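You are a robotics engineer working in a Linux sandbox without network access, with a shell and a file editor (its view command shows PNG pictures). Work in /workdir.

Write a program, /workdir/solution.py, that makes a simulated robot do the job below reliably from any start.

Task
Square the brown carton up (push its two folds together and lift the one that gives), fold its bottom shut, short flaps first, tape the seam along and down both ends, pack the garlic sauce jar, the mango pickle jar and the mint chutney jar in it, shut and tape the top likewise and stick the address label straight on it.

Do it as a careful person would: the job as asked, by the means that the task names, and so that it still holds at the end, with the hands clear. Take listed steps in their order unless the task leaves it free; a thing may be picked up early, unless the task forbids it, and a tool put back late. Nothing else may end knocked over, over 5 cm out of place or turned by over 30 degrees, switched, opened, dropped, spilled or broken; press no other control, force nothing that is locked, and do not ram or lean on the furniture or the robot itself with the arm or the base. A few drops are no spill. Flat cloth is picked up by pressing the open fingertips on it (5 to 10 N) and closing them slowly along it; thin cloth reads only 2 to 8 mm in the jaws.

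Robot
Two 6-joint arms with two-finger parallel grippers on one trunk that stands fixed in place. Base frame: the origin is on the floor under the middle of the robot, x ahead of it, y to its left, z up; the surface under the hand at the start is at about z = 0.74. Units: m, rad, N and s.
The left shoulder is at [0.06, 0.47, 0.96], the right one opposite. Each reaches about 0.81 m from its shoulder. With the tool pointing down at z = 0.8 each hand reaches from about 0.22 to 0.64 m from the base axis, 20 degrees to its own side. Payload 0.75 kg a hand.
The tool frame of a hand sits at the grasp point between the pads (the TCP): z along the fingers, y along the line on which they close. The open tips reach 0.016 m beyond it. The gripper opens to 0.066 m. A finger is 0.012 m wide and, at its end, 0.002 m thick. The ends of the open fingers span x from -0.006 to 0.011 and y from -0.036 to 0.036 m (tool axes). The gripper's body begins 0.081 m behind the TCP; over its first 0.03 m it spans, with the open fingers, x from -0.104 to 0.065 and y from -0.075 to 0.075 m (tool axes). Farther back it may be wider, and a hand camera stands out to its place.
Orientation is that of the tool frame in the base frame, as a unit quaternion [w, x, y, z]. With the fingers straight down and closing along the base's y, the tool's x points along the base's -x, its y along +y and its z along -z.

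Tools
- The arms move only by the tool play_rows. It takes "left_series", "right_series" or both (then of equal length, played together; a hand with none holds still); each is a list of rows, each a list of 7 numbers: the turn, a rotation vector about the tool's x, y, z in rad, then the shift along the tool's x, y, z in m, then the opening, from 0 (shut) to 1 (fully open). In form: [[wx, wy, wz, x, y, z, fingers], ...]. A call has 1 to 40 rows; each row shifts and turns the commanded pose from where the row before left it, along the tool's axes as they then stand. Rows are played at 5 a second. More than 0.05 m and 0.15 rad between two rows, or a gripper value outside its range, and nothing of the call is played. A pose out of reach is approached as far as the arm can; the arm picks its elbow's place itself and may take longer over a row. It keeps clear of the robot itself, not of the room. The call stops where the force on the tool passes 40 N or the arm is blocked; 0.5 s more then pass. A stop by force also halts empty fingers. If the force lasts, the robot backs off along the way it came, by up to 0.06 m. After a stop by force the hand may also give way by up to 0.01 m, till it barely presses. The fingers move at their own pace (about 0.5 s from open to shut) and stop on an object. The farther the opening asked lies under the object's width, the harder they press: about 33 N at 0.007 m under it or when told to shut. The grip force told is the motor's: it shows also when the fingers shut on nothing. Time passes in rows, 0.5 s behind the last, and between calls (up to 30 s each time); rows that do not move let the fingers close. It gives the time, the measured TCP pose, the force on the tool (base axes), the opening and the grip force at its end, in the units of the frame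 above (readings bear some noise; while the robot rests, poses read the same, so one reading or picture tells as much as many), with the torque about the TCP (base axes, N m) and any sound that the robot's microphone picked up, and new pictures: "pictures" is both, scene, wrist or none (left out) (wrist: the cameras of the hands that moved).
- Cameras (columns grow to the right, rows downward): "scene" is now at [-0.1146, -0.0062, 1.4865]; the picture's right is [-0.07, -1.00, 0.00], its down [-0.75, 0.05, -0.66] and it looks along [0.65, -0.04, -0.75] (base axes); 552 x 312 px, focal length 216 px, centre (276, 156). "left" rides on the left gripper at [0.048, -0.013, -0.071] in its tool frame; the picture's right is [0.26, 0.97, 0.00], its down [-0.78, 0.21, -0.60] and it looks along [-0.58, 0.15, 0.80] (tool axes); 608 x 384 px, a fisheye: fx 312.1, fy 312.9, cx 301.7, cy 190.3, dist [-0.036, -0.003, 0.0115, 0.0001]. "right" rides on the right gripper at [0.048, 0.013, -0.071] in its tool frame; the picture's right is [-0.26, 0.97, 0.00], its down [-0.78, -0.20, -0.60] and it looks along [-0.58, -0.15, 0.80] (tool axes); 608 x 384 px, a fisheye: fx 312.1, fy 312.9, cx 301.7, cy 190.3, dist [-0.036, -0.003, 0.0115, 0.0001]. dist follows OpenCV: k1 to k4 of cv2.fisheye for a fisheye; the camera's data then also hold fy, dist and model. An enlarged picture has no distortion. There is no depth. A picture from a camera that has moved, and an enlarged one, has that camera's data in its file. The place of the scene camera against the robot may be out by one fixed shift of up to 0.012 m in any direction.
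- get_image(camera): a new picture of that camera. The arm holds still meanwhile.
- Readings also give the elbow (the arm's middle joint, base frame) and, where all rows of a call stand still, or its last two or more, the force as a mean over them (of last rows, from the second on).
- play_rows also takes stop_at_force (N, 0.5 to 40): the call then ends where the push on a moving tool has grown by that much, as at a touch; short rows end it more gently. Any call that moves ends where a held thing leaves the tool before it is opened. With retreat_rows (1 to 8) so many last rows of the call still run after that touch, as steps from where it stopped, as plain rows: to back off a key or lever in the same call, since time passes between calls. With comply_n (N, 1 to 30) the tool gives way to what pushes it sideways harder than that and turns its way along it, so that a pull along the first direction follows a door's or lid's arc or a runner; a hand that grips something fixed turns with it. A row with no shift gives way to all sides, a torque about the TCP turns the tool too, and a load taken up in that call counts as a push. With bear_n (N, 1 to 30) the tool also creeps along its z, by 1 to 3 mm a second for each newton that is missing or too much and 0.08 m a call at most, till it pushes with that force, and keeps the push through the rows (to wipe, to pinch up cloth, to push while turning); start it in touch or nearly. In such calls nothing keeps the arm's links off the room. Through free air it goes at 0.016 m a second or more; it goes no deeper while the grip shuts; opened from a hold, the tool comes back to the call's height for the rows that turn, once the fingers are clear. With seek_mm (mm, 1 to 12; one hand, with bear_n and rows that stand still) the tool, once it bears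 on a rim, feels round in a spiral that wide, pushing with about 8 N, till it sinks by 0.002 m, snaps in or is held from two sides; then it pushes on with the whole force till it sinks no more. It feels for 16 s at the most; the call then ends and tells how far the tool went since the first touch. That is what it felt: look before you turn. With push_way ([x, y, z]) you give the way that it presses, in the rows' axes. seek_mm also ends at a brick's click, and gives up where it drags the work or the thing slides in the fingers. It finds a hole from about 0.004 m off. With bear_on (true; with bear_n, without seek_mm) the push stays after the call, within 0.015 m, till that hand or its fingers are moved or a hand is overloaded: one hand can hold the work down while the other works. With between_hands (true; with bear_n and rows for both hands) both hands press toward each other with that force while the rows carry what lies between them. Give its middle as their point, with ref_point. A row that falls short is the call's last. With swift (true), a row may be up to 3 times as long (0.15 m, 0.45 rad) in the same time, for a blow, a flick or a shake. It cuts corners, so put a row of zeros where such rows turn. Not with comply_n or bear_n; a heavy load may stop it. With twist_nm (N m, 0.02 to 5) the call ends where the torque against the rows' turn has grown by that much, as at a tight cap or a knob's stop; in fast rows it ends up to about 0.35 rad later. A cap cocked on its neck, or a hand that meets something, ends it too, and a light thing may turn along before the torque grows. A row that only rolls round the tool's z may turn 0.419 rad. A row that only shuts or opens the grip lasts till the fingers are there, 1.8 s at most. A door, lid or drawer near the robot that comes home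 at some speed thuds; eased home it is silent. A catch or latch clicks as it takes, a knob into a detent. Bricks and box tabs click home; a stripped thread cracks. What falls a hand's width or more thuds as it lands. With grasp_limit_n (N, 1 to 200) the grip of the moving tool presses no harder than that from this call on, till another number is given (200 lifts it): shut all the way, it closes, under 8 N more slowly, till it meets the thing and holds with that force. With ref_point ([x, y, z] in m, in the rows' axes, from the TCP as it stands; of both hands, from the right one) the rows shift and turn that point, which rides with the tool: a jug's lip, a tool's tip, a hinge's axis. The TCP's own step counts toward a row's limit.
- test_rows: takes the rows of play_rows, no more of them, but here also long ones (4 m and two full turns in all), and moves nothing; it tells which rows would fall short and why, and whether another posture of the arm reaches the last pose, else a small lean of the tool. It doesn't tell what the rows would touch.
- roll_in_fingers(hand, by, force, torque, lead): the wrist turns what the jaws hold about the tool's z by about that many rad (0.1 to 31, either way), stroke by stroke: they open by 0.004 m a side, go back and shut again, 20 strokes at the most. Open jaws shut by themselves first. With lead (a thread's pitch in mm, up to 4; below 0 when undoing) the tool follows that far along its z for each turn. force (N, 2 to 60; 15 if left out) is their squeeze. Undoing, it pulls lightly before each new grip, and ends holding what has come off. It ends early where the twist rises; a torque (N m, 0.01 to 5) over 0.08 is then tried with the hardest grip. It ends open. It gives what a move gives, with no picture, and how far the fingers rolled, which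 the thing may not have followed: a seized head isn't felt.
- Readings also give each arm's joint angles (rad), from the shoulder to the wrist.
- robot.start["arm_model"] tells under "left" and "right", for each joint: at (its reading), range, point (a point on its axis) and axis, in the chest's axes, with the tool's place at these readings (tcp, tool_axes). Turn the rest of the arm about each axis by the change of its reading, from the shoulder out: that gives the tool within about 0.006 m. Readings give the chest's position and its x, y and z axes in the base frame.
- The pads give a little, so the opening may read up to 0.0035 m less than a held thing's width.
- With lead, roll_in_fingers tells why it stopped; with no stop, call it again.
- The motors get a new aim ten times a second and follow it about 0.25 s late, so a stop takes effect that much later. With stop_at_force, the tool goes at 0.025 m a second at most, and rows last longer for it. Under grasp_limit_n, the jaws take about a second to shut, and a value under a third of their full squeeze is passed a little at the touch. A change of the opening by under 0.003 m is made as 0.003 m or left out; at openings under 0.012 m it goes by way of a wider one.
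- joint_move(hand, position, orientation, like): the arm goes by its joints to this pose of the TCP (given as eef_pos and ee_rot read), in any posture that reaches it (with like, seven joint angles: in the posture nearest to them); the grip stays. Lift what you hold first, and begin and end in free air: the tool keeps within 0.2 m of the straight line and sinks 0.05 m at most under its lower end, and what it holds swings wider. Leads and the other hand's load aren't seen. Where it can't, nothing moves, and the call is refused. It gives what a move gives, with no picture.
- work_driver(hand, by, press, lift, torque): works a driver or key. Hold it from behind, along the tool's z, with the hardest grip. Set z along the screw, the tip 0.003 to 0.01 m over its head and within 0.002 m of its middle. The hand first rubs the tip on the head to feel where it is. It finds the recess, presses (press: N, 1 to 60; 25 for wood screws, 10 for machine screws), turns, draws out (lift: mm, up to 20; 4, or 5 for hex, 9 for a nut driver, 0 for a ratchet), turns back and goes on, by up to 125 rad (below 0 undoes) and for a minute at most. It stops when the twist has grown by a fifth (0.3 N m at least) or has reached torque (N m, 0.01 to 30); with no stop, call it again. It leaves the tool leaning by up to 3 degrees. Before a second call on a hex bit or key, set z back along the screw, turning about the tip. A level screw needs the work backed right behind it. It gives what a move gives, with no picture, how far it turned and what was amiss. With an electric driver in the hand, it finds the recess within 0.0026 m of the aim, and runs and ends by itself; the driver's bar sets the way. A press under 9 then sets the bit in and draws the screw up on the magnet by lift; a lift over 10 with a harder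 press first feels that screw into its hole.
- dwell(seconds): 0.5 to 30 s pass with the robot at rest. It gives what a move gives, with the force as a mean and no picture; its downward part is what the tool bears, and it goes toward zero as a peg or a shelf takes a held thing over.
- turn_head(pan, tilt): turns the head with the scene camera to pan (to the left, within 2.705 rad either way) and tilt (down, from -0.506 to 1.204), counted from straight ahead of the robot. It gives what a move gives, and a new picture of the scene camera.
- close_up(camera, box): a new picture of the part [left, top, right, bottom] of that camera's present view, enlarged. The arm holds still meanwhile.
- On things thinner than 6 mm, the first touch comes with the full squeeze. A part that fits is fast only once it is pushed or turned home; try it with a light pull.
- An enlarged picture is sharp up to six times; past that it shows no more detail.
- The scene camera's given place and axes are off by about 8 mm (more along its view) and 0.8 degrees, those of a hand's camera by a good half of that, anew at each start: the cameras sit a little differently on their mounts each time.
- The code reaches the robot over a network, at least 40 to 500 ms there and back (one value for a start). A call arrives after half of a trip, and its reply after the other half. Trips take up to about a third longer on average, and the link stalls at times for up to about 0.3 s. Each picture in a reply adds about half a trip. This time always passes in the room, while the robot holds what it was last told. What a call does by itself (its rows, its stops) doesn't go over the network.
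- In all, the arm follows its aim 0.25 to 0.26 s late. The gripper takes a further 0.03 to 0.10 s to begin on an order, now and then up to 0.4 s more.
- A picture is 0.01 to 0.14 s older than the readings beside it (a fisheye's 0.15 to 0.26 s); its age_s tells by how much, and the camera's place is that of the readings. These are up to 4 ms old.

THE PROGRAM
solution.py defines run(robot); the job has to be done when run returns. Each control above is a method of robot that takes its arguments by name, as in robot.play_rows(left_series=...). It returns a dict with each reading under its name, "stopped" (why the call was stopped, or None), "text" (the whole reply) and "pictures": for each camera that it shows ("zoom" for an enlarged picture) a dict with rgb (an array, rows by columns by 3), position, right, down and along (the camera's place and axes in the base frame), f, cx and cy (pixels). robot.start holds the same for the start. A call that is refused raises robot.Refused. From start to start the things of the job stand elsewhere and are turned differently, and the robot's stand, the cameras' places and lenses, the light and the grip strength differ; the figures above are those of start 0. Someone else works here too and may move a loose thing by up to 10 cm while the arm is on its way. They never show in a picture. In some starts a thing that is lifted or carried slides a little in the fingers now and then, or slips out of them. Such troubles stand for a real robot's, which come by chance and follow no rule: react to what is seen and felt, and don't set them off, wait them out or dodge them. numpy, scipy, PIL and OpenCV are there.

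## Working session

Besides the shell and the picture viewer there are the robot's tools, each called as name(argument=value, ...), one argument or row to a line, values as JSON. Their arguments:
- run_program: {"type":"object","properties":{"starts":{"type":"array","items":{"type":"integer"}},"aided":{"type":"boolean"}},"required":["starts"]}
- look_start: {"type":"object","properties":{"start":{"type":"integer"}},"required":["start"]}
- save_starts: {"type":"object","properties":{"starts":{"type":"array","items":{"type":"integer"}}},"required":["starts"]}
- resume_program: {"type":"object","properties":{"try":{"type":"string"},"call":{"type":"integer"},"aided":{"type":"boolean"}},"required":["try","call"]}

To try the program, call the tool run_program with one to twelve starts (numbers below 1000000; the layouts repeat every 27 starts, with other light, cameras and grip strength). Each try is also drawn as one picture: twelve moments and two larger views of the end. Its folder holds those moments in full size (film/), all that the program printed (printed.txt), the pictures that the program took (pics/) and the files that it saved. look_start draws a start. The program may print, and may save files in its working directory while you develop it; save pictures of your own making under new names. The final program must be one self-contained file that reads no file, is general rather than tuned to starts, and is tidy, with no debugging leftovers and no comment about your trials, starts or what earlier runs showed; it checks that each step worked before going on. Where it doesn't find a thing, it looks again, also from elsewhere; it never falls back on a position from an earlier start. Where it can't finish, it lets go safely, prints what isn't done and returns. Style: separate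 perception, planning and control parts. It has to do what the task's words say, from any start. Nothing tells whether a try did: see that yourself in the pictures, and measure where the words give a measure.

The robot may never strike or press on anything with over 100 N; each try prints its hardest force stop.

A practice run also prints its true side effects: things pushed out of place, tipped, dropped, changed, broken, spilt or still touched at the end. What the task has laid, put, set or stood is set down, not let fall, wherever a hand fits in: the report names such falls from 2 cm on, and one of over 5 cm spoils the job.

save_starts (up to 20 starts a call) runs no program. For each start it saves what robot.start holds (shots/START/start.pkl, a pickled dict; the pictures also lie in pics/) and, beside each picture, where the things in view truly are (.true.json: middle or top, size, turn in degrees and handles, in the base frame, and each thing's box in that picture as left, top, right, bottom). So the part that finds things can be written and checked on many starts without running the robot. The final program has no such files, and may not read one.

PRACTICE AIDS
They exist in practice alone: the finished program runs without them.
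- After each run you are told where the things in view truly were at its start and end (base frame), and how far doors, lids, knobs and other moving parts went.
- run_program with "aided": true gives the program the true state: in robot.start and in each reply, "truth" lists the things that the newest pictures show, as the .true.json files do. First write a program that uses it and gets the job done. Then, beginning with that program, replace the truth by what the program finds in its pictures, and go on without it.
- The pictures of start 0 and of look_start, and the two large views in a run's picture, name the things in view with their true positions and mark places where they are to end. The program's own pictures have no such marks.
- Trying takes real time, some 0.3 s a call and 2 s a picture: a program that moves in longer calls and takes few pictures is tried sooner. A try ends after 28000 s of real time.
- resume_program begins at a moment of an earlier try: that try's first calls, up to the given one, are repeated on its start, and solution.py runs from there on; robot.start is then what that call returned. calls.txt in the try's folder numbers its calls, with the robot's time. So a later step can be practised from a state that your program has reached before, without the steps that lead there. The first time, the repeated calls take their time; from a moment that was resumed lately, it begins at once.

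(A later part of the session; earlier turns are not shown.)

```bash
cd /workdir; cat src/f_table.py; cat dry.py; cat rp.py
```

```text
from e_see import *

# ======================================================================
# Perception: the cameras and the table
# ======================================================================

class Eyes:
    """Takes pictures, and gives them as views from where the cameras truly are."""

    def __init__(self, robot, arms):
        self.robot, self.arms = robot, arms
        self.calibration = self.lens = self.tint = None

    def open(self):
        """Turn the head to the table, and learn its colour in each camera."""
        start = self.robot.start
        mounts = {h: np.linalg.inv(read_pose(start, h)) @ camera_pose(start["pictures"][h]) for h in HANDS}
        pictures = {"scene": self.arms.take(self.robot.turn_head(pan=-0.1, tilt=0.9))["pictures"]["scene"]}
        self.calibration = Calibration(mounts, camera_pose(pictures["scene"]))
        pictures.update({h: self._picture(h) for h in HANDS})
        self.lens = {name: View(picture, None, 0.0) for name, picture in pictures.items()}
        pictures["scene"] = self._picture("scene", *WHOLE_TABLE)
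        self.tint = {name: table_tint([picture]) for name, picture in pictures.items()}

    def joints(self, name):
        return None if name == "scene" else self.arms.read_joints(name)

    def place(self, name):
        return self.calibration.camera(name, self.joints(name))

    def _picture(self, name, point=None, half=None):
        if point is None or name != "scene":
            return self.arms.take(self.robot.get_image(camera=name))["pictures"][name]
        lens, T = self.lens[name], self.place(name)
        size = np.array(lens.rgb.shape[1::-1])
        reach = np.minimum(half * lens.f[0] / np.linalg.norm(point - T[:3, 3]) * size / size[0], size / 2)
        centre = np.clip(lens.project(point, T), reach, size - reach)
        box = np.clip(np.r_[centre - reach, centre + reach], 0, np.r_[size, size])
        return self.arms.take(self.robot.close_up(camera=name, box=box.tolist()))["pictures"]["zoom"]

    def look(self, name, point=None, half=None):
        """A view through a camera; through the scene camera, of this much to either side of a point."""
        picture = self._picture(name, point, half)
        given = self.calibration.given_scene if name == "scene" else camera_pose(picture)
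        return View(picture, self.place(name) @ np.linalg.inv(given) @ camera_pose(picture), self.tint[name])


WHOLE_TABLE = (np.array([0.48, -0.08, 0.76]), 0.85)
BOARD_SIZE, LABEL_HEIGHT = np.array([0.23, 0.11, 0.009]), 0.075
UNSEEN = [standing([0.7, 0], 0, [1.0, 2.4, 0.11]), standing([0.9, -0.1], 0, [0.6, 0.9, 0.28])]
CLUTTER = [standing([0.7, 0.8], 0, [0.5, 0.7, 0.04]), standing([0.7, -1.0], 0, [1.0, 0.7, 0.05]), standing([1.0, 0], 0, [0.44, 2.4, 0.14])]


class Table:
    """Where the things on the table were last seen."""

    def __init__(self, eyes):
        self.eyes = eyes
        self.edge = self.carton = self.gun = self.label = self.board = self.leaflet = None
        self.jars, self.packed = {}, []
        self.perhaps = []

    # ---- as obstacles

    def jar_posts(self, but=()):
        return [jar_post(foot) for name, foot in self.jars.items() if name not in (*but, *self.eyes.arms.held())]

    def blocks(self, but=()):
        """Blocks round all things but the carton, those named and those in the hands."""
        blocks = CLUTTER + self.jar_posts(but)
        if "board" not in but:
            blocks.append(standing(self.board[:3, 3], yaw_of(self.board[:3, 0]), BOARD_SIZE))
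        blocks.append(Block(self.leaflet @ pose([0.0965, 0, 0.121], rot(Y, 30)), [0.046, 0.42, 0.306]))
        feeder = apply(self.label, [0.033 if "label" in but else 0.021, 0, 0])
        blocks.append(standing(feeder, yaw_of(self.label[:3, 0]), [0.118 if "label" in but else 0.142, 0.12, LABEL_HEIGHT - 0.004 * ("label" in but)]))
        if "tape gun" not in (*but, *self.eyes.arms.held()):
            blocks += gun_blocks(self.gun)
        return blocks

    def all_blocks(self, but=()):
        return UNSEEN if self.carton is None else self.blocks(but) + [self.carton.block()]

    # ---- finding things

    def locate(self, look, T, within, turn):
        """The pose of a thing that was within this distance and turn of T. If it is not seen there, look wider, and from the hands."""
        for camera, reach in (("scene", within), ("scene", within + 0.15), ("left", within + 0.15), ("right", within + 0.15)):
            U = look.find(self.eyes.look(camera, T[:3, 3], max(1.9 * (look.size + reach), 0.2)), T, reach, turn)
            if U is not None and camera == "scene" and reach > 0.05:
                closer = look.find(self.eyes.look(camera, U[:3, 3], max(1.6 * look.size, 0.2)), U, 0.03, 7)
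                U = U if closer is None else closer
            if U is not None:
                return U
        raise Trouble(f"the {look.name} is not to be seen")

    def survey(self):
        """Find everything, knowing only which part of the table each thing is kept on."""
        view = self.eyes.look("scene", *WHOLE_TABLE)
        self.edge = find_edge(view)

        def anywhere(look, middle, within, turn):
            T = pose(middle, np.eye(3))
            U = look.find(view, T, within, turn)
            return self.locate(look, T, within, turn) if U is None else self.locate(look, U, 0.03, 7)

        self.leaflet = anywhere(LEAFLET_LOOK, [0.7, -0.1, TABLE], 0.25, 35)
        self.gun = anywhere(GUN_LOOK, [0.47, -0.44, GUN_HEIGHT], 0.22, 56)
        self.label = anywhere(LABEL_LOOK, [0.54, 0.23, TABLE + LABEL_HEIGHT], 0.22, 56)
        self.jars = {name: anywhere(look, [0.38, 0.24, TABLE + BOARD_SIZE[2]], 0.25, 0)[:3, 3] for name, look in JAR_LOOKS.items()}
        feet = np.array(list(self.jars.values()))
        row = np.linalg.svd(feet - feet.mean(axis=0))[2][0]
        self.board = pose([*feet.mean(axis=0)[:2], TABLE], rot(Z, yaw_of(row)))
        self.carton = lying_flat([0.45, -0.1], -90)
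        self.find_carton(0.3, 60, sure=0.3)

    def ground(self, point):
        """The spot under a point where a jar would stand."""
        on_board = (np.abs(apply(np.linalg.inv(self.board), point)[:2]) < BOARD_SIZE[:2] / 2).all()
        return np.array([point[0], point[1], TABLE + BOARD_SIZE[2] * on_board])

    def find_jar(self, name, hand=None):
        """Find a jar again, through a hand's camera if that sees it. Gives how far it was from where it was thought to be."""
        old = self.jars[name]
        look, T = JAR_LOOKS[name], pose(old, np.eye(3))
        U = look.find(self.eyes.look(hand), T, 0.05, 0) if hand else None
        U = self.locate(look, T, 0.03, 0) if U is None else U
        if self.ground(U[:3, 3])[2] != old[2]:
            U = self.locate(look, pose(self.ground(U[:3, 3]), np.eye(3)), 0.03, 0)
        self.jars[name] = U[:3, 3]
        return float(np.linalg.norm(self.jars[name] - old))

    def confirm_packed(self, name, foot, hand):
        """See that a jar stands on this spot in the carton."""
        T = pose(foot, np.eye(3))
        if all(JAR_LOOKS[name].find(self.eyes.look(camera, foot, 0.2), T, 0.04, 0) is None for camera in (hand, "scene")):
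            raise Trouble(f"the {name} is not to be seen in the carton")
        del self.jars[name]
        self.packed.append(name)

    def spots(self):
        """Spots between the arms where a jar can stand, on the table or on the board."""
        grid = np.array([self.ground([x, y, 0]) for x in np.arange(self.edge + 0.045, 0.5, 0.02) for y in np.arange(-0.1, 0.13, 0.02)])
        beyond = (np.abs(apply(np.linalg.inv(self.board), grid)[:, :2]) - BOARD_SIZE[:2] / 2).max(axis=1)
        return grid[np.abs(beyond) > JAR_RADIUS + 0.008]

    def find_gun(self, hand=None):
        old = self.gun
        U = GUN_LOOK.find(self.eyes.look(hand), old, 0.04, 7) if hand else None
        self.gun = self.locate(GUN_LOOK, old, 0.03, 35) if U is None else U
        return float(np.linalg.norm(apply(self.gun, GUN_GRIP[:3, 3]) - apply(old, GUN_GRIP[:3, 3])))

    def find_label(self, hand=None):
        old = self.label
        U = LABEL_LOOK.find(self.eyes.look(hand), old, 0.03, 7) if hand else None
        self.label = self.locate(LABEL_LOOK, old, 0.03, 35) if U is None else U
        return float(np.linalg.norm(apply(self.label, LABEL_PINCH) - apply(old, LABEL_PINCH)))

    def expect(self, carton, *others):
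        """Note how the carton is going to be, and how else it may turn out."""
        self.carton, self.perhaps = carton, others

    def find_carton(self, within=0.05, turn=28, sure=0.72):
        """Find the carton again, within this distance and turn of a state that it is expected in, till so much of its outline matches."""
        states, matches = [self.carton, *self.perhaps], [(None, 0.0)]
        for camera, reach, swing in (("scene", within, turn), ("scene", within + 0.15, 90), ("left", 0.2, 90), ("right", 0.2, 90)):
            view = self.view_of_carton(None, camera, 1.8 * max(reach - 0.05, 0))
            found = [search_carton(view, state, reach, np.linspace(-swing, swing, 2 * (swing // 7) + 1)) for state in states]
            found = [c for c, score in sorted(found, key=lambda f: -f[1])[:3] if score > 0.4]
            if found and camera == "scene" and reach > 0.05:
                view = self.view_of_carton(found[0])
            matches += [match_carton(view, c) for c in found]
            carton, share = max(matches, key=lambda match: match[1])
            if share > (sure if (camera, reach) == ("scene", within) else 0.7 * sure):
                return self.expect(carton)
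        raise Trouble("the carton is not to be seen as it should be")

    def find_all(self):
        for name in self.jars:
            self.find_jar(name)
        self.find_gun()
        self.find_carton()

    def view_of_carton(self, carton=None, camera="scene", more=0.0):
        carton = carton or self.carton
        return self.eyes.look(camera, carton.middle(), 1.35 * np.linalg.norm(carton.block().half) + more)

    def carton_is_still(self):
        """Whether what the hands leave to be seen of the carton is where it was."""
        carton, share = fit_carton(self.view_of_carton(), self.carton, 0.008)
        return share > 0.25 and alike(carton.K, self.carton.K)

    def find_grip(self, grip):
        """How the gun lies in the right hand, which took it with this grip."""
        return grip

    def find_tape(self):
        """Which lengths of tape are seen to differ from the card beside them, along the seam and down the left wall."""
        view, lid = self.view_of_carton(), Lid(self.carton)

        def taped(middles, least):
            def colour(ys):
                pixels = view.project(apply(lid.T, np.array([[m + y * Y for y in ys] for m in middles])))
                return np.column_stack([np.median(view.sample(image, pixels), axis=1) for image in (*view.tint.transpose(2, 0, 1), 0.6 * view.light)])

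            ys = np.linspace(0.007, 0.017, 5)
            return np.linalg.norm(colour(np.r_[ys, -ys]) - colour(np.r_[ys + 0.028, -ys - 0.028]), axis=1) > least

        return (taped(np.linspace([0.097, 0, CARD / 2], [-0.097, 0, CARD / 2], 11), 0.13),
                taped(np.array([[-HALF[0], 0, z] for z in (-0.01, -0.028, -0.047)]), 0.08))

    def confirm_label(self, place):
        """See that the label lies straight at this place on the carton."""
        seen = LABEL_LOOK.find(self.eyes.look("scene", place[:3, 3], 0.2), place, 0.04, 21)
        if seen is None or not alike(seen, pose(seen[:3, 3], place[:3, :3]), 1.4):
            raise Trouble("the label is not seen to lie straight on the carton")
"""Kinematic dry run with believed perception: python3 dry.py LAYOUT.."""
import sys,os,json,pickle,time
import wrap
from wrap import *
class Fake:
    class Refused(Exception):pass
    def __init__(s,n):
        s.start=pickle.load(open(f'/workdir/shots/{n}/start.pkl','rb'));s.t=0
        s.th={t['name']:t for c in('left','right','scene') for t in json.load(open(f'/workdir/shots/{n}/pics/000_{c}.true.json'))['things']}
        for k in range(102,113):
            if k%27==n and os.path.exists(f'/workdir/runs/081_start{k}/cal.pkl'):s.th={**pickle.load(open(f'/workdir/runs/081_start{k}/cal.pkl','rb'))['truth'],**s.th}
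        if 'red tape gun' not in s.th:print('no gun');s.th['red tape gun']=dict(centre=[0.477,-0.486,0],yaw=10)
        s.q={h:np.array(s.start[h+'_joint angles'])[[0,1,3,4,5,6]] for h in HANDS};s.g={h:1 for h in HANDS}
        s.T={h:forward(h,s.q[h]) for h in HANDS};s.m=dict(s.q)
    def reply(s,**k):
        r=dict(time_s=round(s.t,1),stopped=None,text='heard: rip',pictures={})
        for h in HANDS:
            T=forward(h,s.m[h]);x,y,z,w=Rotation.from_matrix(T[:3,:3]).as_quat()
            r.update({h+'_eef_pos':list(T[:3,3]),h+'_ee_rot':[w,x,y,z],h+'_finger_gap':max(s.g[h]*JAW,G.width.get(h,0)),h+'_joint angles':list(np.insert(s.m[h],2,0))})
        r.update(k);return r
    def play_rows(s,left_series=None,right_series=None,**k):
        for h,rows in zip(HANDS,(left_series,right_series)):
            for r in rows or []:
                assert len(rows)<=40 and np.linalg.norm(r[:3])<=0.15 and np.linalg.norm(r[3:6])<=0.05 and 0<=r[6]<=1,r
                s.T[h]=s.T[h]@pose(r[3:6],rot_exp(r[:3]));q=inverse(h,s.T[h],s.q[h])
                if not within_limits(q,0):log('LIMIT',h,q);continue
                if np.abs(q-s.q[h]).max()>0.7:log('JUMP',h,s.q[h],q)
                s.q[h]=q;s.g[h]=r[6];sag,band=joint_lag(h,q);s.m[h]=np.clip(s.m[h],q+sag-band,q+sag+band)
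                if r[6]>0.1:G.width[h]=0
        s.t+=0.2*len(left_series or right_series)+0.9
        return s.reply()
    def joint_move(s,hand,position,orientation,like=None):
        w,x,y,z=orientation;s.T[hand]=pose(position,Rotation.from_quat([x,y,z,w]).as_matrix());s.q[hand]=inverse(hand,s.T[hand],np.array(like)[[0,1,3,4,5,6]]);s.t+=0.9;return s.reply()
    def dwell(s,seconds):s.t+=seconds;return s.reply()
G.width={};G.save=False
def look_round(s):
    s.home();th=G.robot.r.th;t=s.table;P=lambda n,z,dy=0:pose([*th[n]['centre'][:2],z],rot(Z,th[n]['yaw']+dy))
    t.edge=pickle.load(open('/workdir/tmp/edges.pkl','rb'))[G.n][0] if os.path.exists('/workdir/tmp/edges.pkl') else 0.25
    t.gun=s.gun_place=P('red tape gun',GUN_HEIGHT);t.label=P('address label',TABLE+LABEL_HEIGHT,90);t.board=P('preserves board',TABLE)
    t.leaflet=P('carton leaflet',TABLE,90);t.leaflet=t.leaflet@pose([-0.088,0,0],np.eye(3))
    t.jars={n:np.array(th[n]['centre'])-0.033*Z for n in LIDS}
    K=true_carton(list(th.values()))[0];t.carton=lying_flat(K[:3,3],yaw_of(K[:3,0]));log(desc(t.carton),t.edge,short(t.leaflet),yaw_of(t.leaflet[:3,0]),yaw_of(t.label[:3,0]))
    s.eyes.look=lambda *a:None
    class Cal:mount=lambda s,h:None
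    s.eyes.calibration=Cal()
Job.look_round=look_round
class Gauge:
    def __init__(s,v,m,g):s.grip=g
    def read(s,v):return s.grip
sol.GripGauge=Gauge
def find_carton(s,*a):s.perhaps=();log('carton',desc(s.carton))
Table.find_carton=find_carton;Table.carton_is_still=lambda s:True
Table.find_jar=Table.find_gun=Table.find_label=lambda *a:0.0
def cp(s,name,foot,hand):del s.jars[name];s.packed.append(name)
Table.confirm_packed=cp;Table.confirm_label=lambda *a:None
_g=Arms.grasp
def grasp(s,hand,name,least,most,*a,**k):G.width[hand]=(least+most)/2;return _g(s,hand,name,least,most,*a,**k)
Arms.grasp=grasp
Job.lift_fold=lambda s,tube:(20,0.048)
if __name__=='__main__':
    for n in map(int,sys.argv[1:]):
        os.makedirs(f'/workdir/tmp/dry{n}',exist_ok=True);os.chdir(f'/workdir/tmp/dry{n}');G.out=open('log.txt','w');G.n=n;G.step=0;G.order=-1;G.depth=0;print('layout',n);run(Fake(n),{'until':99})
"""Offline access to recorded runs."""
import sys,os,glob,pickle
sys.path.insert(0,'/workdir')
import wrap
from wrap import *
G.save=False
def folder(r,n):return '/workdir/runs/%03d_start%d'%(r,n)
@functools.cache
def numbers(d):
    R=records(d);return dict(zip([k for k in R if not isinstance(R[k][2],str) and R[k][2]['pictures']][::-1],sorted({int(f.split('_')[0]) for f in os.listdir(d+'/pics')})[::-1]))
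@functools.cache
def records(d):
    out={}
    with open(d+'/replies.pkl','rb') as f:
        while True:
            try:n,name,kw,r=pickle.load(f)
            except EOFError:return out
            out[n]=(name,kw,r)
def with_rgb(d,n,r):
    if isinstance(r,str):return r
    return {**r,'pictures':{k:{**v,'rgb':cv2.imread('%s/pics/%03d_%s.png'%(d,numbers(d)[n],k))[...,::-1].copy()} for k,v in r['pictures'].items()}}
class Replay:
    """Gives the recorded pictures in order; a motion gives the last reading before the next picture."""
    class Refused(Exception):pass
    def __init__(s,d,n=0):s.d=d;s.R=records(d);s.n=n;s.start=with_rgb(d,0,s.R[0][2]) if n==0 else {}
    def __getattr__(s,name):
        def call(**kw):
            seen=('get_image','close_up','turn_head')
            nxt=min([k for k in s.R if k>s.n and s.R[k][0] in seen],default=None)
            if nxt is None:raise Stop
            if name in seen:
                while s.R[nxt][0]!=name or s.R[nxt][1].get('camera')!=kw.get('camera'):nxt=min(k for k in s.R if k>nxt)
                s.n=nxt;G.robot.n=nxt;return with_rgb(s.d,nxt,s.R[nxt][2])
            k=max(k for k in s.R if k<nxt and not isinstance(s.R[k][2],str) and 'left_eef_pos' in s.R[k][2])
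            return {**s.R[k][2],'stopped':None,'text':''}
        return call
def state(d,n,out=None):
    G.out=out or sys.stdout;G.robot=Proxy(Replay(d,n),n)
    if n==0:G.job=Job(G.robot)
    else:G.job,G.step,G.robot.n,G.robot.truth=Un(open('%s/st/%d.pkl'%(d,n),'rb')).load()
    return G.job
def view_at(job,d,n,R=None):
    """The view of call n under the job's calibration."""
    R=R or records(d);r=with_rgb(d,n,R[n][2]);name=R[n][1].get('camera','scene');p=list(r['pictures'].values())[0];e=job.eyes
    k=max(k for k in R if k<=n and not isinstance(R[k][2],str) and 'left_eef_pos' in R[k][2]);job.arms.reading=R[k][2]
    given=e.calibration.given_scene if name=='scene' else camera_pose(p)
    return View(p,e.place(name)@np.linalg.inv(given)@camera_pose(p),e.tint[name])
def show(ims,cols,name='/workdir/tmp/m.png',scale=1):
    ims=[np.dstack([np.uint8(np.clip(i,0,1)*255)]*3) if i.ndim==2 else i for i in ims];ims=[cv2.resize(i,None,fx=scale,fy=scale,interpolation=cv2.INTER_AREA) for i in ims]
    H=max(i.shape[0] for i in ims);W=max(i.shape[1] for i in ims);ims=[np.pad(i,((0,H-i.shape[0]),(0,W-i.shape[1]),(0,0))) for i in ims];ims+=[ims[0]*0]*(-len(ims)%cols)
    cv2.imwrite(name,np.vstack([np.hstack(ims[i:i+cols]) for i in range(0,len(ims),cols)])[...,::-1])
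def draw(v,c,col=(0,255,255)):
    poses,halves=c.panels();B=Boxes(halves,0.004);W,px,_=B.edges(v,poses);d=W-v.T[:3,3];n=np.linalg.norm(d,axis=1);im=v.rgb.copy()
    for x,y in px[first_hit(v.T[:3,3],d/n[:,None],poses,halves)>n-0.001].round().astype(int):
        if 0<=x<im.shape[1] and 0<=y<im.shape[0]:im[y,x]=col
    return im
def explain(hand,poses,opening,blocks,work=None,load=None):
    for path in joint_paths(hand,poses) or [None]:
        if path is None:print('  no path');continue
        r=[]
        for i,q in enumerate(path):
            b=arm_balls(hand,q,opening,load);r.append([ease(hand,q)/.25,room_gap(b,blocks)/.03,own_gap(hand,b)/.03,(0.01+room_gap(b[FINGERS:FINGERS+len(HAND_BALLS)],[TABLE_TOP]+(work[i] if work else [])))/.03])
        r=np.array(r);print('  ease/room/own/work',r.min(0).round(2),r.argmin(0),'of',len(r),path[0].round(1),path[-1].round(1))
```

```bash
cd /workdir; cat src/e_see.py
```

```text
from d_plan import *

# ======================================================================
# Perception: pictures
# ======================================================================

# Tints: the logarithms of red over green and of green over blue, less those of the table.
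GREEN_TABLE, WHITE, BROWN, ORANGE, RED = (0.0, 0.0), (0.15, -0.06), (0.34, 0.26), (0.52, 0.8), (1.14, 0.05)
LIDS = {"garlic sauce jar": (0.37, 0.96), "mango pickle jar": (1.39, 0.11), "mint chutney jar": (-0.51, 0.43)}


def camera_pose(picture):
    R = np.column_stack([picture["right"], picture["down"], picture["along"]])
    return pose(picture["position"], Rotation.from_matrix(R).as_matrix())


def log_colours(picture):
    return np.log(cv2.GaussianBlur(np.asarray(picture["rgb"], np.float32), (0, 0), 0.7) + 6)


def table_tint(pictures):
    """The table's colour for one camera: the greenest of what fills much of these pictures."""
    log = np.vstack([log_colours(picture)[::3, ::3].reshape(-1, 3) for picture in pictures])
    ratios = log[:, :2] - log[:, 1:]
    lit = ratios[(log[:, 1] > 4.2) & (ratios[:, 1] > -0.05)]
    tint = np.median(lit[lit[:, 0] <= np.percentile(lit[:, 0], 12)], axis=0)
    return np.median(lit[np.abs(lit - tint).sum(axis=1) < 0.08], axis=0)


class View:
    """A picture, the pose of the camera that took it, and the tints in it."""

    def __init__(self, picture, T, table):
        self.rgb, self.T = np.asarray(picture["rgb"]), T
        self.f = np.array([picture["f"], picture.get("fy") or picture["f"]])
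        self.centre = np.array([picture["cx"], picture["cy"]]) - 0.5
        self.dist = picture["dist"] if picture.get("model") == "fisheye" else None
        log = log_colours(picture)
        self.light = log[..., 1]
        self.tint = (log[..., :2] - log[..., 1:] - table).astype(np.float32)
        self.dark = (log.max(axis=2) < 4.0).astype(np.float32)
        self.brown = np.clip((self.tint.sum(axis=2) - 0.03) / 0.49, 0, 1)

    def like(self, tint, within):
        """1 where the picture has this tint, falling through a half at this distance from it."""
        return np.clip(1.5 - np.linalg.norm(self.tint - np.float32(tint), axis=2) / within, 0, 1)

    def red(self):
        return np.clip((self.tint[..., 0] - self.tint[..., 1] - 0.2) / 0.6, 0, 1)

    def white(self, share=0.7):
        """1 where the picture has no colour and is as bright as the paper in it, falling through a half at this share of that."""
        plain = self.like(WHITE, 0.25)
        paper = np.percentile(self.light * (plain > 0.5), 99.5)
        return np.clip(0.5 + (np.exp(self.light - paper) - share) / (1 - share), 0, 1) * plain

    def _bend(self, t):
        k, s = self.dist, t * t
        return 1 + s * (k[0] + s * (k[1] + s * (k[2] + s * k[3])))

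    def project(self, points, T=None):
        T = self.T if T is None else T
        p = (np.asarray(points, float) - T[:3, 3]) @ T[:3, :3]
        if self.dist is None:
            return self.centre + self.f * p[..., :2] / np.maximum(p[..., 2:], 1e-3)
        r = np.linalg.norm(p[..., :2], axis=-1, keepdims=True) + 1e-12
        t = np.arctan2(r, p[..., 2:])
        return self.centre + self.f * p[..., :2] * t * self._bend(np.minimum(t, 1.5)) / r

    def rays(self, pixels):
        v = (np.asarray(pixels, float) - self.centre) / self.f
        z = np.ones_like(v[..., :1])
        if self.dist is not None:
            t = d = np.linalg.norm(v, axis=-1, keepdims=True) + 1e-12
            for _ in range(6):
                t = d / self._bend(t)
            v, z = v / d * np.sin(t), np.cos(t)
        return np.concatenate([v, z], -1) @ self.T[:3, :3].T

    def on_level(self, pixels, height):
        v = self.rays(pixels)
        return self.T[:3, 3] + v * (height - self.T[2, 3]) / np.minimum(v[..., 2:], -1e-3)

    def inside(self, pixels, margin=2):
        return ((pixels >= margin) & (pixels < np.array(self.rgb.shape[1::-1]) - 1 - margin)).all(axis=-1)

    def sample(self, image, pixels):
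        grid = pixels.reshape(-1, pixels.shape[-2], 2).astype(np.float32)
        values = cv2.remap(image.astype(np.float32), grid[..., 0], grid[..., 1], cv2.INTER_LINEAR, borderMode=cv2.BORDER_CONSTANT)
        return values.reshape(pixels.shape[:-1])

    def scale(self, point):
        """Pixels to the metre at a point."""
        return self.f[0] / np.linalg.norm(point - self.T[:3, 3])


# ======================================================================
# Perception: fitting shapes to pictures
# ======================================================================

def placed(poses, owner, points):
    return np.einsum("nij,nj->ni", poses[owner, :3, :3], points) + poses[owner, :3, 3]


def first_hit(origin, rays, poses, halves):
    """How far each ray goes till it meets a box; infinite if it meets none."""
    start = np.einsum("bji,bj->bi", poses[:, :3, :3], origin - poses[:, :3, 3])[:, None]
    way = rays @ poses[:, :3, :3] + 1e-12
    a, b = (-halves[:, None] - start) / way, (halves[:, None] - start) / way
    near, far = np.minimum(a, b).max(axis=2), np.maximum(a, b).min(axis=2)
    return np.where((near <= far) & (near > 0), near, np.inf).min(axis=0)


class Boxes:
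    """A shape made of boxes, each with a pose of its own, and points along their edges."""

    def __init__(self, halves, step=0.007):
        owner, points, ways = [], [], []
        for i, half in enumerate(halves):
            for axis, s, t in itertools.product(range(3), (-1, 1), (-1, 1)):
                n = int(2 * half[axis] / step) * int(half[axis] > 0.005)
                p = np.tile(half * np.roll([0, s, t], axis), (n, 1))
                p[:, axis] = half[axis] * (2 * (np.arange(n) + 0.5) / max(n, 1) - 1)
                owner += [i] * n
                points.append(p)
                ways.append(np.tile(np.eye(3)[axis], (n, 1)))
        self.halves, self.owner, self.points, self.ways = halves, np.array(owner), np.vstack(points), np.vstack(ways)

    def edges(self, view, poses, which=slice(None)):
        """The edge points in the room and in the picture, and the edges' normals there."""
        world = placed(poses, self.owner[which], self.points[which])
        pixels = view.project(world)
        tangent = view.project(placed(poses, self.owner[which], self.points[which] + 0.001 * self.ways[which])) - pixels
        return world, pixels, tangent[:, ::-1] * [1, -1] / (np.linalg.norm(tangent, axis=1, keepdims=True) + 1e-9)

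    def outline(self, view, poses):
        """The points on the outline, by box and in its axes, and the picture's outward normals there."""
        _, pixels, normal = self.edges(view, poses)

        def solid(k, which):
            return np.isfinite(first_hit(view.T[:3, 3], view.rays(pixels[which] + k * normal[which]), poses, self.halves))

        keep = np.flatnonzero(view.inside(pixels))
        behind = solid(-0.3, keep)
        on_outline = behind != solid(0.3, keep)
        keep, behind = keep[on_outline], behind[on_outline]
        normal[keep] *= np.where(behind, 1, -1)[:, None]
        keep = keep[solid(-4, keep) & ~solid(4, keep)]
        return self.owner[keep], self.points[keep], normal[keep]


class Hull:
    """A convex shape, given by its corners."""

    def __init__(self, corners):
        self.corners = np.asarray(corners, float)

    def outline(self, view, poses):
        eye = np.linalg.inv(poses[0]) @ view.T
        rays = self.corners - eye[:3, 3]
        rays /= np.linalg.norm(rays, axis=1, keepdims=True)
        flat = rays @ axes(rays.mean(axis=0), x=eye[:3, 0])
        a = self.corners[cv2.convexHull(np.float32(1000 * flat[:, :2] / np.maximum(flat[:, 2:], 0.02)), returnPoints=False)[:, 0]]
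        ways = np.roll(a, -1, axis=0) - a
        counts = (np.linalg.norm(ways, axis=1) / 0.003).astype(int) + 1
        side = np.repeat(np.arange(len(a)), counts)
        points = a[side] + ways[side] * np.concatenate([(np.arange(n) + 0.5) / n for n in counts])[:, None]
        pixels = view.project(apply(poses[0], points))
        tangent = view.project(apply(poses[0], points + 0.01 * ways[side])) - pixels
        keep = view.inside(pixels)
        normal = tangent[:, ::-1] * [1, -1] / (np.linalg.norm(tangent, axis=1, keepdims=True) + 1e-9)
        return np.zeros(keep.sum(), int), points[keep], normal[keep]


def brick(middle, size):
    return CORNERS * np.asarray(size) / 2 + middle


def rounded(middle, size, radius):
    ball = np.array([unit(v) for v in itertools.product((0, 0.5, 1), repeat=3) if any(v)])
    return np.vstack([middle + corner * (np.asarray(size) / 2 - radius + radius * ball) for corner in CORNERS])


def drum(middle, radius, low, high):
    t = np.linspace(0, 2 * np.pi, 32, endpoint=False)
    return np.vstack([np.column_stack([middle[0] + radius * np.cos(t), middle[1] + radius * np.sin(t), np.full(32, z)]) for z in (low, high)])


class Sight:
    """A shape in a view, the mask that shows it there, and the places where its outline has been found."""

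    def __init__(self, view, shape, mask, dark_hides=True):
        self.view, self.shape, self.mask, self.dark_hides = view, shape, mask, dark_hides
        self.hidden = self.sought = 0

    def match(self, poses, reach):
        view = self.view
        owner, points, normal = self.shape.outline(view, poses)
        self.sought, self.hidden, self.found = len(owner), 0, (owner, points, normal, np.zeros(0))
        if not self.sought:
            return
        pixels, steps = view.project(placed(poses, owner, points)), np.arange(-reach - 4, reach + 5)
        line = pixels[:, None] + steps[:, None] * normal[:, None]
        mask, seen = view.sample(self.mask, line), view.inside(line)
        fall = mask[:, 2:-6] + mask[:, 3:-5] - mask[:, 5:-3] - mask[:, 6:-2]
        good = (mask[:, :-8] > 0.7) & (mask[:, 8:] < 0.5) & seen[:, :-8] & seen[:, 8:]
        if self.dark_hides:
            light = view.sample(view.light, line)
            good &= (light[:, 8:] > light[:, :-8] - 0.6) & (light[:, 8:] > 3.9)
        score = fall * good * (1 - 0.5 * np.abs(steps[4:-4]) / reach)
        best, row = np.clip(score.argmax(axis=1), 1, 2 * reach - 1), np.arange(self.sought)
        before, peak, after = (fall[row, best + k] for k in (-1, 0, 1))
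        offset = best - reach + np.clip((after - before) / (2 * np.maximum(2 * peak - before - after, 1e-3)), -1, 1)
        found = score[row, best] > 0.3
        self.found = owner[found], points[found], normal[found], ((pixels * normal).sum(axis=1) + offset)[found]

    def errors(self, poses, camera):
        owner, points, normal, goal = self.found
        return (self.view.project(placed(poses, owner, points), camera) * normal).sum(axis=1) - goal


def gauss_newton(misfit, x, rounds=3):
    """Lessen misfit(x), errors in standard deviations with outliers among them, and x itself. Also gives the normal matrix."""
    for _ in range(rounds):
        errors = misfit(x)
        slopes = np.column_stack([(misfit(x + d) - errors) / 1e-3 for d in np.eye(len(x)) * 1e-3])
        weighted = slopes.T / (1 + (errors / 2) ** 2)
        normal = weighted @ slopes + np.eye(len(x))
        x = x - np.linalg.solve(normal, weighted @ errors + x)
    return x, normal


class Fit:
    """Finds the numbers x, each about 0 +- 1, with which build(x), the shapes' poses and the camera's, match the sights best."""

    def __init__(self, sights, build, count, reaches):
        def misfit(x, spread=1.0):
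            poses, camera = build(x)
            return np.concatenate([sight.errors(poses, camera) for sight in sights]) / spread

        self.x = np.zeros(count)
        for reach in reaches:
            poses, sights[0].view.T = build(self.x)
            for sight in sights:
                sight.match(poses, int(reach))
            self.x, self.normal = gauss_newton(lambda x: misfit(x, max(reach / 4, 0.7)), self.x)
        self.poses, sights[0].view.T = build(self.x)
        self.errors = misfit(self.x)
        self.matched = int((np.abs(self.errors) < 2).sum())
        self.share = self.matched / max(sum(sight.sought for sight in sights), 1)


def nudged(T, x):
    """A pose shifted by the first three numbers and turned about its origin by the last three."""
    return pose(T[:3, 3] + x[:3], rot_exp(x[3:6]) @ T[:3, :3])


def slid(T, x):
    """A pose shifted on its level by the first two numbers and turned about the vertical by the third."""
    return nudged(T, np.array([x[0], x[1], 0, 0, 0, x[2]]))


def narrowing(view, point, distance):
    """How far to seek an outline, in pixels and round by round, that may be this far off."""
    return np.geomspace(max(view.scale(point) * distance, 4), 3.5, 5)


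def fit_on_level(sights, T, off=0.012):
    """The pose of a thing that stands or lies within this distance of the pose T, and the fit."""
    view = sights[0].view
    fit = Fit(sights, lambda x: (slid(T, x * [0.02, 0.02, 0.2])[None], view.T), 3, narrowing(view, T[:3, 3], off))
    return fit.poses[0], fit


def silhouette(view, pieces, T, shrink=1.0):
    """A mask of convex pieces, given by their corners in the frame T."""
    image = np.zeros((np.array(view.rgb.shape[:2]) / shrink).astype(int), np.uint8)
    for corners in pieces:
        pixels = (view.project(apply(T, corners)) + 0.5) / shrink - 0.5
        cv2.fillConvexPoly(image, cv2.convexHull(np.int32(np.round(np.clip(pixels, -3000, 3000) * 8))), 1, shift=3)
    return image


def search(view, mask, pieces, T, turns, within=1.0):
    """Where on its level, within a distance of T and turned from it by one of these angles, a thing fills the mask best. Also how well."""
    shrink = max(view.scale(T[:3, 3]) / 250, 1.0)
    small = cv2.resize(mask, tuple((np.array(mask.shape[::-1]) / shrink).astype(int)), interpolation=cv2.INTER_AREA)
    origin = view.project(T[:3, 3])
    grid = (np.dstack(np.meshgrid(np.arange(small.shape[1]), np.arange(small.shape[0]))) + 0.5) * shrink - 0.5
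    places = view.on_level(grid, T[2, 3])
    far = np.linalg.norm(places - T[:3, 3], axis=2) > within
    best = (-np.inf, T)
    for turn in turns:
        U = turned(T, rot(Z, turn), T[:3, 3])
        inner = silhouette(view, pieces, U, shrink)
        rim = cv2.dilate(inner, np.ones((7, 7), np.uint8)) - inner
        if not inner.any() or not rim.any():
            continue
        kernel = np.float32(inner / inner.sum() - 0.7 * rim / rim.sum())
        anchor = np.clip(np.round((origin + 0.5) / shrink - 0.5), 0, np.array(small.shape[::-1]) - 1).astype(int)
        score = np.where(far, -1, cv2.filter2D(small, -1, kernel, anchor=tuple(anchor.tolist()), borderType=cv2.BORDER_CONSTANT))
        at = np.unravel_index(score.argmax(), score.shape)
        if score[at] > best[0]:
            best = (float(score[at]), pose(places[at], U[:3, :3]))
    return best[1], best[0]


# ======================================================================
# Perception: the things of the job
# ======================================================================

class Look:
    """How a thing looks: its convex pieces in its own frame, and the mask of a view that shows them."""

    def __init__(self, name, pieces, mask, turns=True, share=0.5):
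        self.name, self.pieces, self.mask, self.turns, self.share = name, pieces, mask, turns, share
        self.size = np.abs(np.vstack(pieces)).max()

    def sights(self, view):
        mask = self.mask(view)
        return [Sight(view, Hull(corners), mask, dark_hides=False) for corners in self.pieces]

    def find(self, view, T, within, turn):
        """Its pose within this distance and this turn of T, or None."""
        turns = np.linspace(-turn, turn, 2 * (turn // 7) + 1) if self.turns else [0]
        U, score = search(view, self.mask(view), self.pieces, T, turns, within)
        if score < 0.4:
            return None
        U, fit = fit_on_level(self.sights(view), U)
        return None if fit.share < self.share else U if self.turns else pose(U[:3, 3], T[:3, :3])


def closed(mask, size):
    return cv2.morphologyEx(mask, cv2.MORPH_CLOSE, np.ones((size, size), np.uint8))


JAR_LOOKS = {name: Look(name, [drum((0, 0), 0.02, 0.0525, JAR_HEIGHT)], lambda view, tint=tint: view.like(tint, 0.4), turns=False)
             for name, tint in LIDS.items()}
GUN_LOOK = Look("tape gun", [drum((0.0375, 0.0075), 0.037, 0.0228, 0.023), rounded([-0.088, -0.017, 0], (0.129, 0.0205, 0.032), 0.004)], View.red)
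LABEL_LOOK = Look("address label", [brick((0, 0, 0), (*LABEL, 0.0002))], lambda view: closed(view.white(), 5))
LEAFLET_LOOK = Look("leaflet", [np.array([[x, y, z] for x, z in ((0, 0), (0.153, 0.265)) for y in (-0.21, 0.21)])],
                    lambda view: closed(view.white(0.86), int(view.f[0] * 0.065)), share=0.15)


def find_edge(view):
    """How far ahead the table begins."""
    xs, green = np.arange(0.15, 0.5, 0.002), view.like(GREEN_TABLE, 0.1) * (1 - view.dark)
    lines = view.sample(green, view.project(np.array([[[x, y, TABLE] for x in xs] for y in np.linspace(-0.3, 0.3, 25)])))
    return float(np.median(xs[np.cumsum(0.5 - lines, axis=1)[:, :100].argmax(axis=1)]))


def search_carton(view, carton, within, turns):
    """Where a carton of this shape fills the brown of a view best, and how well."""
    K, score = search(view, view.like(BROWN, 0.22), carton.but(K=np.eye(4)).corners(), carton.K, turns, within)
    return carton.but(K=K), score


def fit_carton(view, carton, off=0.02):
    """The carton whose outline matches the view, from one that is this far off; also the share of the outline that is found."""
    def state(x):
        flaps = dict(lower=carton.lower + 2 * x[4:8] * (min(carton.lower) < 45), upper=carton.upper + 4 * x[8:]) if len(x) > 4 else {}
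        return carton.but(K=slid(carton.K, x[:3] * [0.02, 0.02, 0.2]), square=carton.square + 8 * x[3] * (carton.square != FLAT), **flaps).rested()

    sight = Sight(view, Boxes(carton.panels()[1]), view.brown)
    fit = Fit([sight], lambda x: (state(x).panels()[0], view.T), 12 if carton.stands() else 4, narrowing(view, carton.middle(), off))
    return state(fit.x).but(lower=carton.lower), fit.share


def find_flaps(view, carton):
    """The carton with its upper flaps where the corrugation shows on their ends. Where none shows, an end is turned away or hidden."""
    grain = np.sqrt(np.maximum(cv2.cornerMinEigenVal(np.log(np.exp(view.light) + 12), 5), 0))
    ridges = np.tanh(cv2.morphologyEx(grain, cv2.MORPH_TOPHAT, np.ones((13, 13), np.uint8)) / 0.12)
    end = np.linspace([-0.9, 0, 1], [0.9, 0, 1], 30)

    def support(side, angle):
        poses, halves = carton.folded(side, angle).panels()
        points = apply(poses[8 + side], end * halves[8 + side])
        rays, others = points - view.T[:3, 3], np.arange(12) != 8 + side
        lengths, pixels = np.linalg.norm(rays, axis=1), view.project(points)
        rays /= lengths[:, None]
        seen = view.inside(pixels) & (first_hit(view.T[:3, 3], rays, poses[others], halves[others]) > lengths)
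        facing = -rays @ poses[8 + side, :3, 2]
        score = (view.sample(ridges, pixels) * (facing > 0.05) - 0.35 * np.clip(facing / 0.3, 0.4 * (facing > 0.05), 1)) * seen
        return score.mean() - 0.002 * abs(angle - expected[side])

    expected = carton.upper
    for side in (NEAR, FAR, LEFT, RIGHT) * 2:
        carton = carton.folded(side, max(np.arange(-8, 91, 2.0), key=lambda angle: support(side, angle)))
    return carton


def match_carton(view, carton):
    """The carton that matches a view, with its upper flaps if it stands, and the share of its outline that is found."""
    carton, share = fit_carton(view, carton)
    if carton.stands():
        return fit_carton(view, find_flaps(view, carton), 0.008)
    return fit_carton(view, carton.but(square=FLAT).rested(), 0.008) if carton.square < 8 else (carton, share)


# ======================================================================
# Perception: calibration
# ======================================================================

POSE_SPREAD = np.array([0.02, 0.02, 0.02, 0.05, 0.05, 0.05])
ARM_SPREAD = np.array([0.017, 0.017, 0.017, 0.05, 0.05, 0.05, 0.004, 0.004, 0.004, 0.006, 0.006, 0.006])
SCENE_SPREAD = np.array([0.009, 0.009, 0.009, 0.011, 0.011, 0.011])


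def locate_camera(view, carton, off):
    """The camera's pose from the carton's outline, and the matrix that weighs errors in it; None if the outline is not found."""
    (poses, halves), T = carton.panels(), view.T
    fit = Fit([Sight(view, Boxes(halves), view.brown)], lambda x: (poses, nudged(T, x * POSE_SPREAD)), 6, np.geomspace(off, 3.5, 7))
    if fit.share < 0.4 or fit.matched < 40:
        return None
    doubt = np.linalg.inv(fit.normal) * np.outer(POSE_SPREAD, POSE_SPREAD) + np.diag([2e-4] * 3 + [5e-4] * 3) ** 2
    return view.T, np.linalg.cholesky(np.linalg.inv(doubt)).T


class Calibration:
    """The joints' zero errors, the cameras' true places and the flat carton's, from views of that carton."""

    def __init__(self, mounts, scene, carton=None):
        self.given_mounts, self.given_scene, self.seen_carton = mounts, scene, carton
        self.looks, self.x = [], np.zeros(33)

    def zero(self, hand, x=None):
        return self._arm(hand, self.x if x is None else x)[:6]

    def mount(self, hand, x=None):
        errors = self._arm(hand, self.x if x is None else x)
        return self.given_mounts[hand] @ pose(errors[6:9], rot_exp(errors[9:]))

    @staticmethod
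    def _arm(hand, x):
        return x[9:].reshape(2, 12)[HANDS.index(hand)] * ARM_SPREAD

    def camera(self, name, joints=None, x=None):
        x = self.x if x is None else x
        if name == "scene":
            return nudged(self.given_scene, x[3:9] * SCENE_SPREAD)
        return forward(name, joints + self.zero(name, x)) @ self.mount(name, x)

    def carton(self, x=None):
        return self.seen_carton.but(K=slid(self.seen_carton.K, (self.x if x is None else x)[:3] * 0.03))

    def add(self, name, joints, view):
        """Learn from one more view. False if the carton is not found in it."""
        known = sum(look[0] == name for look in self.looks) >= 3
        carton, back = self.carton(), np.linalg.inv(view.T) @ self.camera(name, joints)
        found = locate_camera(view, carton, 25 if known or name == "scene" else 50)
        if found:
            self.looks.append((name, joints, carton.K, found[0] @ back, found[1]))
            self.x = least_squares(self.misfit, self.x, method="lm").x
        return bool(found)

    def misses(self, x):
        back = np.linalg.inv(self.carton(x).K)
        for name, joints, K, T, weight in self.looks:
            U = K @ back @ self.camera(name, joints, x)
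            yield weight @ np.r_[U[:3, 3] - T[:3, 3], rot_log(U[:3, :3] @ T[:3, :3].T)]

    def misfit(self, x):
        return np.concatenate([e / (1 + e @ e / 400) ** 0.25 for e in self.misses(x)] + [x])

    def drop_strays(self):
        """Forget the views that do not agree with the rest."""
        misses = [np.linalg.norm(e) for e in self.misses(self.x)]
        self.looks = [look for look, miss in zip(self.looks, misses) if miss < max(12, 4 * np.median(misses))]
        self.x = least_squares(self.misfit, self.x, method="lm").x
```

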